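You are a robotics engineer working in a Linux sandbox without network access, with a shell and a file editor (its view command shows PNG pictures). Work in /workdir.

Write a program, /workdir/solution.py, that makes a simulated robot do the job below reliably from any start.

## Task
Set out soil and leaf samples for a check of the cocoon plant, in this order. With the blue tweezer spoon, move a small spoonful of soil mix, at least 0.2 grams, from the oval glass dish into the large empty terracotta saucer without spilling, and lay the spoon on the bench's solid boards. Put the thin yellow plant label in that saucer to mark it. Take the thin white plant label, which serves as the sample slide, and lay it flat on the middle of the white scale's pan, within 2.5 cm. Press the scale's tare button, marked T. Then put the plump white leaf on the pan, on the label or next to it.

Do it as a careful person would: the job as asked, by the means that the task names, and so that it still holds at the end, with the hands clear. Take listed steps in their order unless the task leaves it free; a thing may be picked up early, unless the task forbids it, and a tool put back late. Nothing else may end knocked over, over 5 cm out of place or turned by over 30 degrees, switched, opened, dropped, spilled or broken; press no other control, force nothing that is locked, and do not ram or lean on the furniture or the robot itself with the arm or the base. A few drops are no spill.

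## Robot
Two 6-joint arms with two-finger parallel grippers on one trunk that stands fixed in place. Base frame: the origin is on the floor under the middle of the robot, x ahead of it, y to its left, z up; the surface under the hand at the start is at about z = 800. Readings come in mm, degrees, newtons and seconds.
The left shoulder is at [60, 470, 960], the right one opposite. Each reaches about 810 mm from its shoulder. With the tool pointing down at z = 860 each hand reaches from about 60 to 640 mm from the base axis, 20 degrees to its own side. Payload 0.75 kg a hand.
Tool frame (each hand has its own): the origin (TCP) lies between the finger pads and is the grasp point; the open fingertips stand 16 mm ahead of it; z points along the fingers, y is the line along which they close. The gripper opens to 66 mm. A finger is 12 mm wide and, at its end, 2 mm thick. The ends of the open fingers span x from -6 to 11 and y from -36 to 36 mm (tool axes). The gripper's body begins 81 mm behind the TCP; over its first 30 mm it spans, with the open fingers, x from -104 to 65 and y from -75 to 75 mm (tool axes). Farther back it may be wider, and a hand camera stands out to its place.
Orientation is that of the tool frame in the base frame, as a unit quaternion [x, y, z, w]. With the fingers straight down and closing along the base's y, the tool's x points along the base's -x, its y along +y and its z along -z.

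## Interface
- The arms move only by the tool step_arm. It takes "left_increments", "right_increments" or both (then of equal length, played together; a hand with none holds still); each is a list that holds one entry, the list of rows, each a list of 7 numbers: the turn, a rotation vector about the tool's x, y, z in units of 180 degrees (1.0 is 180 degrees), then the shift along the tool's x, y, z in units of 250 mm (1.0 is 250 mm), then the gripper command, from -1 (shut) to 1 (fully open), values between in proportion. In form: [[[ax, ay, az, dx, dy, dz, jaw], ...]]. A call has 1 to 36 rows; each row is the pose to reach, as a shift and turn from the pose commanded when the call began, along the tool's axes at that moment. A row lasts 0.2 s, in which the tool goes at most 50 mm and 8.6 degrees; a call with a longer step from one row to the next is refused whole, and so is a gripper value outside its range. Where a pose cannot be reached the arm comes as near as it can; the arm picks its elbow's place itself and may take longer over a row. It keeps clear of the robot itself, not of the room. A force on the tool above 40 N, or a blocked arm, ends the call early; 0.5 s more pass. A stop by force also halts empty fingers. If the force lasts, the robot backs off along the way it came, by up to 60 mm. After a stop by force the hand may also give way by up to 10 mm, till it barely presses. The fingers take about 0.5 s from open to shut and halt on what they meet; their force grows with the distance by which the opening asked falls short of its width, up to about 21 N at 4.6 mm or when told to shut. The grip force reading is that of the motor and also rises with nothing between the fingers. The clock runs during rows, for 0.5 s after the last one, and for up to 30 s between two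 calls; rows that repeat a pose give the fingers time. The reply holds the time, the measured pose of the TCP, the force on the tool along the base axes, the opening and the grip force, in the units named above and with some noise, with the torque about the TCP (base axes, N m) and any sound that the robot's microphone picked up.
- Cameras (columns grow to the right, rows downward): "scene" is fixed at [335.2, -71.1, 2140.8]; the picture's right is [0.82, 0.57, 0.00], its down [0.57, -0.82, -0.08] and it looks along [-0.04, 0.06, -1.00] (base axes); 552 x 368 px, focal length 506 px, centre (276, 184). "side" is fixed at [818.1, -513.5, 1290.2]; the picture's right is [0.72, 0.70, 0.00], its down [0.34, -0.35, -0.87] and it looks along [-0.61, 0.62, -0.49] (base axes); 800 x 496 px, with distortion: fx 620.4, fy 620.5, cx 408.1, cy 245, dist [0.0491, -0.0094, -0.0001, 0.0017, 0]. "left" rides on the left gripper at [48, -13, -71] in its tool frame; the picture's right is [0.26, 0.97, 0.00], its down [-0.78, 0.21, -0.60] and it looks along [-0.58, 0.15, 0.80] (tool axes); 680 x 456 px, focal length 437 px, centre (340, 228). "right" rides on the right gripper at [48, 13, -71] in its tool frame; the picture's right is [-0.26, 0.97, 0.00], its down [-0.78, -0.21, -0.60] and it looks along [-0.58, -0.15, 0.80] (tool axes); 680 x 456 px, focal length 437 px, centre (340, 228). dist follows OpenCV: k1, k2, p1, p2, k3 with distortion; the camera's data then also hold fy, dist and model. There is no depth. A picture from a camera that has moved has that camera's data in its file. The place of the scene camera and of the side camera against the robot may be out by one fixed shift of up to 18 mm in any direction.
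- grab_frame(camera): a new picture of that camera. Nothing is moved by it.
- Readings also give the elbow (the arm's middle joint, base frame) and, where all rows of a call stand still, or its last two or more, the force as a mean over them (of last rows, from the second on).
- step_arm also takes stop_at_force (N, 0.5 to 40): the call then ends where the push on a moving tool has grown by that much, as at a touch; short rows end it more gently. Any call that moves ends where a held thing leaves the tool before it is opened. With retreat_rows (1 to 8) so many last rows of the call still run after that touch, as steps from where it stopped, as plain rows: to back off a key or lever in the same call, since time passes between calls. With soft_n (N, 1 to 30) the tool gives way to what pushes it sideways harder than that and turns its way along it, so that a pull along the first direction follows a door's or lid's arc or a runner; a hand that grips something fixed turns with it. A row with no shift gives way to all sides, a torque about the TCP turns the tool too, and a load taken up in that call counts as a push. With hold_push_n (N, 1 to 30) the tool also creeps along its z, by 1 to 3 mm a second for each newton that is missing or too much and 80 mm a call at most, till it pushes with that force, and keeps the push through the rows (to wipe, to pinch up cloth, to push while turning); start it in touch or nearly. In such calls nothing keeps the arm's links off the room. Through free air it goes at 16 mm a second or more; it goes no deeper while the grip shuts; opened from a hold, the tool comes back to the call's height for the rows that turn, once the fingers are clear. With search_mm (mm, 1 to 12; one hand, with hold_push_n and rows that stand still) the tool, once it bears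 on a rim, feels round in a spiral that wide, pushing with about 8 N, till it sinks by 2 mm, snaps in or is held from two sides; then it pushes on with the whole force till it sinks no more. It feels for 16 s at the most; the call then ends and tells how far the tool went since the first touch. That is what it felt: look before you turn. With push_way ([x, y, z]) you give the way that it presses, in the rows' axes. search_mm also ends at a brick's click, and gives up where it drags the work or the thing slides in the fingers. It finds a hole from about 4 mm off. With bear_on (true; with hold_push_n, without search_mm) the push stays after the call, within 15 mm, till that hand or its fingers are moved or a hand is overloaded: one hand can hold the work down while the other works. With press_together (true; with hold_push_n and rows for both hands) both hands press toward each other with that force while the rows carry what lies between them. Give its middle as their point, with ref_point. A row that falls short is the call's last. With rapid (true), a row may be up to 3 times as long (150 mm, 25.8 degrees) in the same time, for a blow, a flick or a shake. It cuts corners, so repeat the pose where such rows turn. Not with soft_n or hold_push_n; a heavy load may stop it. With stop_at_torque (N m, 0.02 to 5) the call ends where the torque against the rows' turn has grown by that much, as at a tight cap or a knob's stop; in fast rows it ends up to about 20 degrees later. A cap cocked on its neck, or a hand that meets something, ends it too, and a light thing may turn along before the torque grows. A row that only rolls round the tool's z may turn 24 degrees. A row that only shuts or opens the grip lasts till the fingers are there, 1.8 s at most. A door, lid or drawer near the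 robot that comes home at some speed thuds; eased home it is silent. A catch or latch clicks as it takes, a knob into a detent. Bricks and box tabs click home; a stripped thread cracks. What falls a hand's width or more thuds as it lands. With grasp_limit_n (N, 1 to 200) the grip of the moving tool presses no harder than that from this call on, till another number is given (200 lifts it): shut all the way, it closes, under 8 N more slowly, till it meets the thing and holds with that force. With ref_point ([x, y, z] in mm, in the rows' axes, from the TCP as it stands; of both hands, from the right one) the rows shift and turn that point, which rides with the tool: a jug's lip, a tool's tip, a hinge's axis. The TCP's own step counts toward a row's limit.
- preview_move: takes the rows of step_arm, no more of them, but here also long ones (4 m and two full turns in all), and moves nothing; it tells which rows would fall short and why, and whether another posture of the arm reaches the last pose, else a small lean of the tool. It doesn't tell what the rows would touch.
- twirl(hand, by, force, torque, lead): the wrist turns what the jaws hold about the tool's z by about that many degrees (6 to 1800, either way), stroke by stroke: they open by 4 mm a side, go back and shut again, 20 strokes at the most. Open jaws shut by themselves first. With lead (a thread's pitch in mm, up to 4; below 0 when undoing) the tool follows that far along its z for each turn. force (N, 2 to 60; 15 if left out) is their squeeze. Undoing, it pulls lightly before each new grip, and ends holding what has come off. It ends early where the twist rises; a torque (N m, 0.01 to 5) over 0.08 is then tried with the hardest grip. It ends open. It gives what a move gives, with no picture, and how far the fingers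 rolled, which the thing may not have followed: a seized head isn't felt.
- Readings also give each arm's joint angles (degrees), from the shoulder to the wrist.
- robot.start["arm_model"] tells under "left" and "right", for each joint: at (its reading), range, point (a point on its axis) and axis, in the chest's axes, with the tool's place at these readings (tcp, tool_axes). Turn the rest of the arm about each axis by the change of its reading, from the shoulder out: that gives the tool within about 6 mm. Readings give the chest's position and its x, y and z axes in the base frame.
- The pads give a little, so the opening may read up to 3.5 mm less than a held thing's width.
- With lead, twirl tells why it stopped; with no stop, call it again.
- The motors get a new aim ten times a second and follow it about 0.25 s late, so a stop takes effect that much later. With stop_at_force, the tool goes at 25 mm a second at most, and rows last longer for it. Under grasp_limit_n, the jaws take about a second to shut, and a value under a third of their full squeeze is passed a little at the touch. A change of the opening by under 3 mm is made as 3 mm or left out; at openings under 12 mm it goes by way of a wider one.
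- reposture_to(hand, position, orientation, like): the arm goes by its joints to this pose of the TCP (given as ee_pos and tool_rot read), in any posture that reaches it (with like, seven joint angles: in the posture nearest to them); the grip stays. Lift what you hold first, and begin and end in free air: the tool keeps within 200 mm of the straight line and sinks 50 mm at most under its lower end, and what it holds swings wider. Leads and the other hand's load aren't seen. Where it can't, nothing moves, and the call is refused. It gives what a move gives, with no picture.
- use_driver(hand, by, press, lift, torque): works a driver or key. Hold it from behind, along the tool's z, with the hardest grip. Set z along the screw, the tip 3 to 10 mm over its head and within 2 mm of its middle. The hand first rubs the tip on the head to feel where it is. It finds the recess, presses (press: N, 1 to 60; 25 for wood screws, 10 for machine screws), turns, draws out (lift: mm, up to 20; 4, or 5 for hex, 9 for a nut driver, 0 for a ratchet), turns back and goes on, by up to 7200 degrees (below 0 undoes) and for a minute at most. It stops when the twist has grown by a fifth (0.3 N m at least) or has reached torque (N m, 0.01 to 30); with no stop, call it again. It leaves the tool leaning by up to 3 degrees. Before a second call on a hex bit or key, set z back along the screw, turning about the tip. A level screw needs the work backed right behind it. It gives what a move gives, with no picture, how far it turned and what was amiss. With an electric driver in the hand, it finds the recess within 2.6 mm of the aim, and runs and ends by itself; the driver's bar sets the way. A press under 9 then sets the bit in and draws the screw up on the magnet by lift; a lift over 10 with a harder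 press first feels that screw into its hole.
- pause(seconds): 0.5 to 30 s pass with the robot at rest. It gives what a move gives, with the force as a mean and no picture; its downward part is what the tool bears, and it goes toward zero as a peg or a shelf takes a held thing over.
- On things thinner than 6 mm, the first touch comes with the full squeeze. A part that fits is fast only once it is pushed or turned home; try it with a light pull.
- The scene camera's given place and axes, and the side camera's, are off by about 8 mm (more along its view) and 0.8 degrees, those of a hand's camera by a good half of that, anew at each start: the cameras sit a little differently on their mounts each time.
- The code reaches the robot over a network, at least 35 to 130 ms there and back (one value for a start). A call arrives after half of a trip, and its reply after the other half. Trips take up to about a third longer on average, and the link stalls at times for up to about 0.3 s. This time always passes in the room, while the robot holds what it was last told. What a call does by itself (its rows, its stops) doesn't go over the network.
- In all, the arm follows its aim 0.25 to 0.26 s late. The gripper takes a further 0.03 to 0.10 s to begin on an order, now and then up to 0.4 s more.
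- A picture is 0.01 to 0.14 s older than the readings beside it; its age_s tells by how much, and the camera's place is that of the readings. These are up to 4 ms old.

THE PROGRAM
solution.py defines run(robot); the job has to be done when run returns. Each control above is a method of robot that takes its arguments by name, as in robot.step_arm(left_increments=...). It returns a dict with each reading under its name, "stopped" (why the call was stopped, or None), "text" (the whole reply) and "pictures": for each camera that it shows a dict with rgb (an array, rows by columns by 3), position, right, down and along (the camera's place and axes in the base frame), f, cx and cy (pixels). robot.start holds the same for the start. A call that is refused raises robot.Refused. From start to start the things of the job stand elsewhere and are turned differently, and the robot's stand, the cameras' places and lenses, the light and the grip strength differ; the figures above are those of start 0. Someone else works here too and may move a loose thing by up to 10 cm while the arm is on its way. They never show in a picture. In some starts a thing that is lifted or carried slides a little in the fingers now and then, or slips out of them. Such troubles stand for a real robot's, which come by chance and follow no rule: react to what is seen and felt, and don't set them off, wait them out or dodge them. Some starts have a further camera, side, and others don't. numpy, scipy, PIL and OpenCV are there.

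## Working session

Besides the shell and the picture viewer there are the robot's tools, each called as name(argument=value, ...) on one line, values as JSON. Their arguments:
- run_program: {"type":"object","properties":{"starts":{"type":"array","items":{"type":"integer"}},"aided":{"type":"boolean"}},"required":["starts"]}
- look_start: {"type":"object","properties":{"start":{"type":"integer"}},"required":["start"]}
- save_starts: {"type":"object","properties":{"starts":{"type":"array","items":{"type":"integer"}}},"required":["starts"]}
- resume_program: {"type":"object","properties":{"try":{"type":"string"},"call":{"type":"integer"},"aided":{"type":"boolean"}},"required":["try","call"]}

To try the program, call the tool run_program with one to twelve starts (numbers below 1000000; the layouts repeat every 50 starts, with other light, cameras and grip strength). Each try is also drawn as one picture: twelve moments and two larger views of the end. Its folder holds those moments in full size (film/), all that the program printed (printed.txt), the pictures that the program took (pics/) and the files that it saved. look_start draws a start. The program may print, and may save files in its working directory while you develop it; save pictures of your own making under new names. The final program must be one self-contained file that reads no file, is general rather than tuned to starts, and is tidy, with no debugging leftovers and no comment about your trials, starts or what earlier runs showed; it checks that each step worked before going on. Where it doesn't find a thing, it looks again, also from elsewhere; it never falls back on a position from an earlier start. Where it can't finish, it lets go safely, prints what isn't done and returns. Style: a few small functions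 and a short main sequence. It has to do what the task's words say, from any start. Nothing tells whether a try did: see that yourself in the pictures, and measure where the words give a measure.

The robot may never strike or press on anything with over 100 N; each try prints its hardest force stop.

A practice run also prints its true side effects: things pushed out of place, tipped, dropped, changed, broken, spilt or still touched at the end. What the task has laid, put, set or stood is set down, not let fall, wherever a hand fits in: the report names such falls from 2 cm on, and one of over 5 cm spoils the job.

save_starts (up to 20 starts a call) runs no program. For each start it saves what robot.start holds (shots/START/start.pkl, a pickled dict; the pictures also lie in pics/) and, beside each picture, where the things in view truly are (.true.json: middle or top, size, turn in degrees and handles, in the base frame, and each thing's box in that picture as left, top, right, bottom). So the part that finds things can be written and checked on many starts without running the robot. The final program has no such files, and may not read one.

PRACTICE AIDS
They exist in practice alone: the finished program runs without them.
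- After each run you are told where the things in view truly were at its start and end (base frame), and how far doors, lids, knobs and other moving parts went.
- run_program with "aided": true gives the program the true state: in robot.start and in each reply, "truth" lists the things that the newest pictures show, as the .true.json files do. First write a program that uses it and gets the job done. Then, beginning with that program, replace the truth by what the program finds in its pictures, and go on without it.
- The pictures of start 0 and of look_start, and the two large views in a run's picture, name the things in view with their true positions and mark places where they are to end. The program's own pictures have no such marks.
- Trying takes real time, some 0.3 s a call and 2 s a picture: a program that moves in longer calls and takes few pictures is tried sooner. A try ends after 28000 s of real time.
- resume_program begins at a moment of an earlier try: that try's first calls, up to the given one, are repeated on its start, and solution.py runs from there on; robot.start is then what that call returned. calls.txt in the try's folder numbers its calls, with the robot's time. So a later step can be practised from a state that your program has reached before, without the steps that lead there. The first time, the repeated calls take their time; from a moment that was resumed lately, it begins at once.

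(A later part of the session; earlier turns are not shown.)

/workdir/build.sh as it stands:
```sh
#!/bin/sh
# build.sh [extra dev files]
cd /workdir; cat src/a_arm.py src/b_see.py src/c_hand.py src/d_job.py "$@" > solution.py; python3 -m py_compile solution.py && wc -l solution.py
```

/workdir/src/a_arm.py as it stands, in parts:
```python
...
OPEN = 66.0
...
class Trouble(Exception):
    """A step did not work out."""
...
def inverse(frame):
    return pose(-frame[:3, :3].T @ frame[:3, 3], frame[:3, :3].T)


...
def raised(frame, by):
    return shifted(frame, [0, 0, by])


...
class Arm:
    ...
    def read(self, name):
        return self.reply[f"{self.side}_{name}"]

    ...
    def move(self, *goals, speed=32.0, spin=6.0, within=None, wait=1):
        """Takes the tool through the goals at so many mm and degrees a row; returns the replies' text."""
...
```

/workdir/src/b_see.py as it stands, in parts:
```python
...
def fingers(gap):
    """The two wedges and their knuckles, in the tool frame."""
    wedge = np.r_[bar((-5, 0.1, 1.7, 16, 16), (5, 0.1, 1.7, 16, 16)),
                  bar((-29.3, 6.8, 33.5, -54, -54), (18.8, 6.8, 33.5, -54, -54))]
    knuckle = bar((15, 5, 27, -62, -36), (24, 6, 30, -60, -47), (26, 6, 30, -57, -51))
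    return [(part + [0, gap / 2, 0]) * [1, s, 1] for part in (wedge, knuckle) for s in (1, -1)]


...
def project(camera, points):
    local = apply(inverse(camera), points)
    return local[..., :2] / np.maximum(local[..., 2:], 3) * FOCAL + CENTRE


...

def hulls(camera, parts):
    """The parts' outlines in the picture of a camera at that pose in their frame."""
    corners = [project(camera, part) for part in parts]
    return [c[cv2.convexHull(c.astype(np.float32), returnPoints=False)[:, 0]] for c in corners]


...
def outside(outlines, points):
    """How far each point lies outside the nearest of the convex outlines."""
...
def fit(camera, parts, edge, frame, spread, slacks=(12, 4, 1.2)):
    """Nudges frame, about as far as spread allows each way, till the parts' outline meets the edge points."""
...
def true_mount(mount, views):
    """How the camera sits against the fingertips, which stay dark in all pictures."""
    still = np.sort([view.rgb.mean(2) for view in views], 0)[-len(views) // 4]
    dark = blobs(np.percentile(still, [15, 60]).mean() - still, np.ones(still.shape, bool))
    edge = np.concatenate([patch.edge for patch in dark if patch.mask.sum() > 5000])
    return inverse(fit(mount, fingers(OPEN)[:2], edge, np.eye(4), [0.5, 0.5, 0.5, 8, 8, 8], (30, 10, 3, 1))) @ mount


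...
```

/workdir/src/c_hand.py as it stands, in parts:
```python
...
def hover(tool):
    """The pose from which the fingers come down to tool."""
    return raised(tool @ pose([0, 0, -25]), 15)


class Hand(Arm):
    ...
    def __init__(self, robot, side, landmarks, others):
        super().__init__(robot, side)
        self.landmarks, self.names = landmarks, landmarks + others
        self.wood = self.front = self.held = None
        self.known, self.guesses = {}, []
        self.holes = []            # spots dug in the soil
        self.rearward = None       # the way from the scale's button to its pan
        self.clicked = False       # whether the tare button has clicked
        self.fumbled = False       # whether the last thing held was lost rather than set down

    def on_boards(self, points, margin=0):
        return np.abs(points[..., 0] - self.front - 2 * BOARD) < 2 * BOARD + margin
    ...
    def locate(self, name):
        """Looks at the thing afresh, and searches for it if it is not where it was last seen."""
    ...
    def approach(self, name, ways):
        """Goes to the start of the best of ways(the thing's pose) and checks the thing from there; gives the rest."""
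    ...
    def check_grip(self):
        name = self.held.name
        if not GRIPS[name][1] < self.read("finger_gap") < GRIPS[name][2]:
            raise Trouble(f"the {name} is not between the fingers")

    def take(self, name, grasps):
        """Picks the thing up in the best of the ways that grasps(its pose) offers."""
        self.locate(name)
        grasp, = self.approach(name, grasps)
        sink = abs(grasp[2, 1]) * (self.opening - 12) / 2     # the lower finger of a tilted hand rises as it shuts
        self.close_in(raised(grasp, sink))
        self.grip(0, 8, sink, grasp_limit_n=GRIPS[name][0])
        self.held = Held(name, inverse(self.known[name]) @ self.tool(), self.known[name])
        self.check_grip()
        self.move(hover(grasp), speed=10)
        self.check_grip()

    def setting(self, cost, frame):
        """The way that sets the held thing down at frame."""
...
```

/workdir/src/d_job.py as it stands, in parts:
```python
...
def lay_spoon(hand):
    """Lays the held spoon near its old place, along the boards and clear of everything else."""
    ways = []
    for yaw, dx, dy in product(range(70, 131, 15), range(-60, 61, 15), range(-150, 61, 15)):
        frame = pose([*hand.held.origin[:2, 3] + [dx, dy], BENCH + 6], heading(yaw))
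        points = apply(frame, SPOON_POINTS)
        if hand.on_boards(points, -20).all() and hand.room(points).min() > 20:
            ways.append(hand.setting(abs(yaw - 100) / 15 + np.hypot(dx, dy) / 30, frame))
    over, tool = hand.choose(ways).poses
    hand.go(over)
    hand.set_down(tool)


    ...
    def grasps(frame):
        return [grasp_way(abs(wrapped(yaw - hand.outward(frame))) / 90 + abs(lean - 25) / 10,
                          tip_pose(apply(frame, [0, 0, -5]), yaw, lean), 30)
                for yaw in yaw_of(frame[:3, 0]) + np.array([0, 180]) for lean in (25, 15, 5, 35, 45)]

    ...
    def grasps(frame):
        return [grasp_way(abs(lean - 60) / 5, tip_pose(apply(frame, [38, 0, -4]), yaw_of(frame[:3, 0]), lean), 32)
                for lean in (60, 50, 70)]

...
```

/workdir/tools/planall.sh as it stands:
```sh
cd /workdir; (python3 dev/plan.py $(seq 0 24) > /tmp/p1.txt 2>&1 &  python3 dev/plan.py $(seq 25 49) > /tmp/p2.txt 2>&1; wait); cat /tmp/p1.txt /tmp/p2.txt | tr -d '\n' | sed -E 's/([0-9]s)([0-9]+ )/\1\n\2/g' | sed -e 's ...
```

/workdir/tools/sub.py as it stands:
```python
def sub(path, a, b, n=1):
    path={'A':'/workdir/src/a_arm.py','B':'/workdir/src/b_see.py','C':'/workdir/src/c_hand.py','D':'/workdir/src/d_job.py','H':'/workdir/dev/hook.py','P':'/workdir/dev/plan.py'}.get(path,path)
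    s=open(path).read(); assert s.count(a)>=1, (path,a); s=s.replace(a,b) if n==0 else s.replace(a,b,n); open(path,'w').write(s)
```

```bash
cd /workdir && cat > /tmp/e1.py <<'E'
exec(open('/workdir/tools/sub.py').read())
sub('B','''def hulls(camera, parts):
    """The parts' outlines in the picture of a camera at that pose in their frame."""
    corners = [project(camera, part) for part in parts]
    return [c[cv2.convexHull(c.astype(np.float32), returnPoints=False)[:, 0]] for c in corners]
''','''def hull(pixels):
    return pixels[cv2.convexHull(pixels.astype(np.float32), returnPoints=False)[:, 0]]


def hulls(camera, parts):
    """The parts' outlines in the picture of a camera at that pose in their frame."""
    return [hull(project(camera, part)) for part in parts]
''')
sub('B','''    edge = np.concatenate([patch.edge for patch in dark if patch.mask.sum() > 5000])
    return inverse(fit(mount, fingers(OPEN)[:2], edge, np.eye(4), [0.5, 0.5, 0.5, 8, 8, 8], (30, 10, 3, 1))) @ mount
''','''    edge = np.concatenate([edge[outside([hull(edge)], edge) > -3] for mask, edge in dark if mask.sum() > 5000])
    wedges = fingers(OPEN)[:2]
    mount = inverse(fit(mount, wedges, edge, np.eye(4), [0.5, 0.5, 0.5, 8, 8, 8], (30, 10, 3, 1))) @ mount
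    if np.mean(np.abs(outside(hulls(mount, wedges), edge)) < 3) < 0.7:
        raise Trouble("the fingers cannot be made out in the pictures")
    return mount
''')
sub('C','''        self.fumbled = False       # whether the last thing held was lost rather than set down
''','''        self.fumbled = False       # whether the last thing held was lost rather than set down
        self.misses = 0            # grasps in a row that came to nothing
''')
sub('C','''        """Picks the thing up in the best of the ways that grasps(its pose) offers."""
        self.locate(name)
        grasp, = self.approach(name, grasps)
''','''        """Picks the thing up in the best of the ways that grasps(its pose) offers, a little deeper after a miss."""
        self.locate(name)
        grasp = raised(*self.approach(name, grasps), -1.2 * min(self.misses, 3))
        self.misses += 1
''')
sub('C','''        self.move(hover(grasp), speed=10)
        self.check_grip()
''','''        self.move(hover(grasp), speed=10)
        self.check_grip()
        self.misses = 0
''')
E
python3 /tmp/e1.py; sed -n 1,50p runs/035_start2380/dev.txt | cut -c1-170
```

```text
[24 43s] survey right front 222.1 cpu 8 saucer 0.99 434,-159; yellow label 0.97 575,-128; pot 0.94 575,-127; soil 0.92 410,42; spoon 0.89 289,-153; pot 0.77 432,-178; pot
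[26 54s] locate saucer (433.0 -158.1 800.0 | 74 -0) m0.99 true [430.0, -160.0, 810.0] y-90.0 t0
[26 54s]   granules 0
[26 54s] == enough_soil False
[28 57s] locate soil (408.1 42.8 837.0 | 179 -0) m0.94 true [410.0, 45.0, 826.0] y0.0 t0
[30 61s] locate spoon (288.8 -151.2 805.0 | 54 -0) m0.94 true [286.0, -155.0, 805.0] y54.0 t0
[30 61s]   way cost 6.6 room 36 z axis [ 0.15  0.21 -0.97]
[32 65s]     ~ tweezer spoon [286.0, -155.0, 805.0] -> [297.0, -231.0, 805.0] 16.0 0
[33 65s]   track spoon None true [297.0, -231.0, 805.0] y16.0 t0
[41 78s] locate spoon (301.8 -228.0 805.0 | 17 -0) m0.91 true [297.0, -231.0, 805.0] y16.0 t0
[41 78s]   way cost 0.0 room 63 z axis [ 0.71  0.21 -0.67]
[46 87s]   track spoon (302.4 -226.6 805.0 | 17 -0) m0.88 d1.6 true [297.0, -231.0, 805.0] y16.0 t0
[52 95s]   closed in, off by [-0.9  1.   0.5] force [-7.6, -8.9, 11.3]
[53 97s]   grip 0 -> 6.6 tip [ 312.  -221.1  805.3]
[54 99s]   way cost 3.0 room 70 z axis [ 0.68  0.39 -0.61]
[57 109s]       held spoon [-6.4  1.8 -2.2] yaw/tilt 29.0 20 exp (321.7 -35.1 926.9 | 30 20) gap 6.6
[57 109s]   track soil (403.0 43.3 837.0 | 177 -0) m0.88 d5.1 true [410.0, 45.0, 826.0] y0.0 t0
[59 121s]   way cost 4.2 room 24 z axis [ 0.57 -0.62 -0.55]
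[62 127s]       held spoon [-7.6 -0.4 -0.9] yaw/tilt 5.0 4 exp (361.4 -164.9 871.4 | 6 -4) gap 6.6
[62 127s]   track saucer (420.6 -139.5 800.0 | 71 -0) m0.80 d22.4 true [430.0, -160.0, 810.0] y-90.0 t0
[64 131s]       held spoon [-6.7 -0.6 -0.7] yaw/tilt 5.0 4 exp (211.6 -266.8 883.1 | 5 -4) gap 6.6
[64 131s] locate saucer (435.7 -155.2 800.0 | -149 -0) m0.98 true [430.0, -160.0, 810.0] y-90.0 t0
[64 131s]   way cost 4.2 room 24 z axis [ 0.57 -0.62 -0.55]
[68 138s]       held spoon [-7.3 -0.5 -0.2] yaw/tilt 4.0 4 exp (365.2 -162.9 868.7 | 5 -4) gap 6.6
[68 138s]   track saucer (437.5 -155.4 800.0 | -149 -0) m0.83 d1.8 true [430.0, -160.0, 810.0] y-90.0 t0
[71 161s] PRINT Trouble: the right arm has no way to get there
[72 168s]   grip 0 -> 6.6 tip [ 380.4 -163.2  879.7]
[75 176s]   grip 26 -> 25.7 tip [ 312.4 -220.6  806.6]
[76 179s] == recover
[78 184s] locate saucer (433.0 -159.0 800.0 | 75 -0) m0.99 true [430.0, -160.0, 810.0] y-90.0 t0
[78 184s]   granules 304
[78 184s] == enough_soil True
[80 188s] locate spoon (300.1 -225.0 805.0 | 16 -0) m0.91 true [295.0, -228.0, 805.0] y16.0 t0
[83 192s] == spoon_put_away True
[86 196s] locate saucer (433.0 -158.7 800.0 | 73 -0) m0.99 true [430.0, -160.0, 810.0] y-90.0 t0
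[86 196s] == saucer_marked False
[88 198s] locate saucer (432.9 -159.0 800.0 | 78 -0) m0.99 true [430.0, -160.0, 810.0] y-90.0 t0
[88 198s]   granules 307
[90 201s] locate yellow label (574.5 -128.6 861.0 | -0 -0) m0.97 true [570.0, -130.0, 861.0] y0.0 t0
[90 201s]   way cost 0.4 room 44 z axis [ 0.42 -0.   -0.91]
[93 206s]   track yellow label (576.4 -129.0 861.0 | 0 -0) m0.98 d1.9 true [570.0, -130.0, 861.0] y0.0 t0
[99 214s]   closed in, off by [0.6 0.1 2.2] force [-13.1, -10.4, 2.3]
[100 216s]   grip 0 -> 15.8 tip [ 576.7 -129.1  858. ]
[101 218s]   way cost 0.5 room 28 z axis [ 0.42  0.   -0.91]
[105 224s]       held yellow label [-6.7 -1.5 -1. ] yaw/tilt 0.0 0 exp (432.7 -167.4 847.0 | 0 0) gap 15.8
[105 224s]   track saucer (434.3 -158.6 800.0 | 78 -0) m0.98 d1.4 true [430.0, -160.0, 810.0] y-90.0 t0
[109 229s]   closed in, off by [0.3 0.8 0.6] force [-3.1, -2.6, 4.8]
[110 230s]   grip 28 -> 27.7 tip [ 434.7 -166.5  813.7]
[111 232s] == mark_saucer None
[114 238s] locate saucer (432.6 -158.9 800.0 | 83 -0) m0.99 true [430.0, -160.0, 810.0] y-90.0 t0
```

```bash
cd /workdir && python3 - <<'E'
exec(open('/workdir/tools/sub.py').read())
sub('D','product(range(70, 131, 15), range(-60, 61, 15), range(-150, 61, 15))','product(range(10, 131, 15), range(-60, 61, 15), range(-150, 61, 15))')
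E
./build.sh dev/hook.py && cp /tmp/p.txt /tmp/p_old.txt 2>/dev/null; sh tools/planall.sh >/dev/null 2>&1; wc /tmp/p.txt; diff /tmp/p.txt /tmp/p_old.txt | head -10 | cut -c1-250; head -3 /tmp/p.txt | cut -c1-400
```

```text
1323 solution.py
   50  2193 10050 /tmp/p.txt
25c25
< 24  cream 52 q5 16 q3 53 soil -11 away 102 saucer -11 slide 1 tare -1 leaf 1 | ways 2.4 2.0 [s 60/126/126] 0.2 [s 89/70/70] 0.0 [s 77/38/38] 0.3 0.7 [y 140/48/48] 0.0 0.0 [w 99/58/58] 0.0 2.8 1.0 [l 3
---
> 24  cream 52 q5 16 q3 53 soil -11 away 102 saucer -11 slide 1 tare -1 leaf 1 | ways 2.4 2.0 [s 60/126/126] 0.2 [s 89/70/70] 0.0 [s 77/38/38] 0.3 0.6 [y 140/48/48] 0.0 0.0 [w 99/58/58] 0.0 2.8 1.0 [l 3
0  cream 60 q5 21 q3 55 soil -11 away 94 saucer -11 slide 1 tare -1 leaf 1 | ways 0.0 1.1 [s 60/126/126] 1.0 [s 89/70/70] 0.0 [s 77/38/38] 0.4 0.8 [y 140/48/48] 0.0 0.0 [w 99/58/58] 0.0 1.4 0.3 [l 45/
1  cream 30 q5 24 q3 58 soil -11 away 94 saucer -11 slide 1 tare -1 leaf 1 | ways 0.0 0.2 [s 37/126/126] 0.2 [s 89/70/70] 0.0 [s 77/38/38] 0.3 0.2 [y 140/140/48] 0.0 0.0 [w 99/58/58] 0.0 0.9 0.4 [l 45
2  cream 33 q5 21 q3 55 soil -11 away 85 saucer -11 slide 1 tare -1 leaf 1 | ways 0.0 1.1 [s 45/126/126] 1.0 [s 89/70/70] 0.0 [s 77/38/38] 0.4 0.0 [y 140/48/48] 0.0 0.0 [w 99/58/58] 0.0 0.1 0.3 [l 45/
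```

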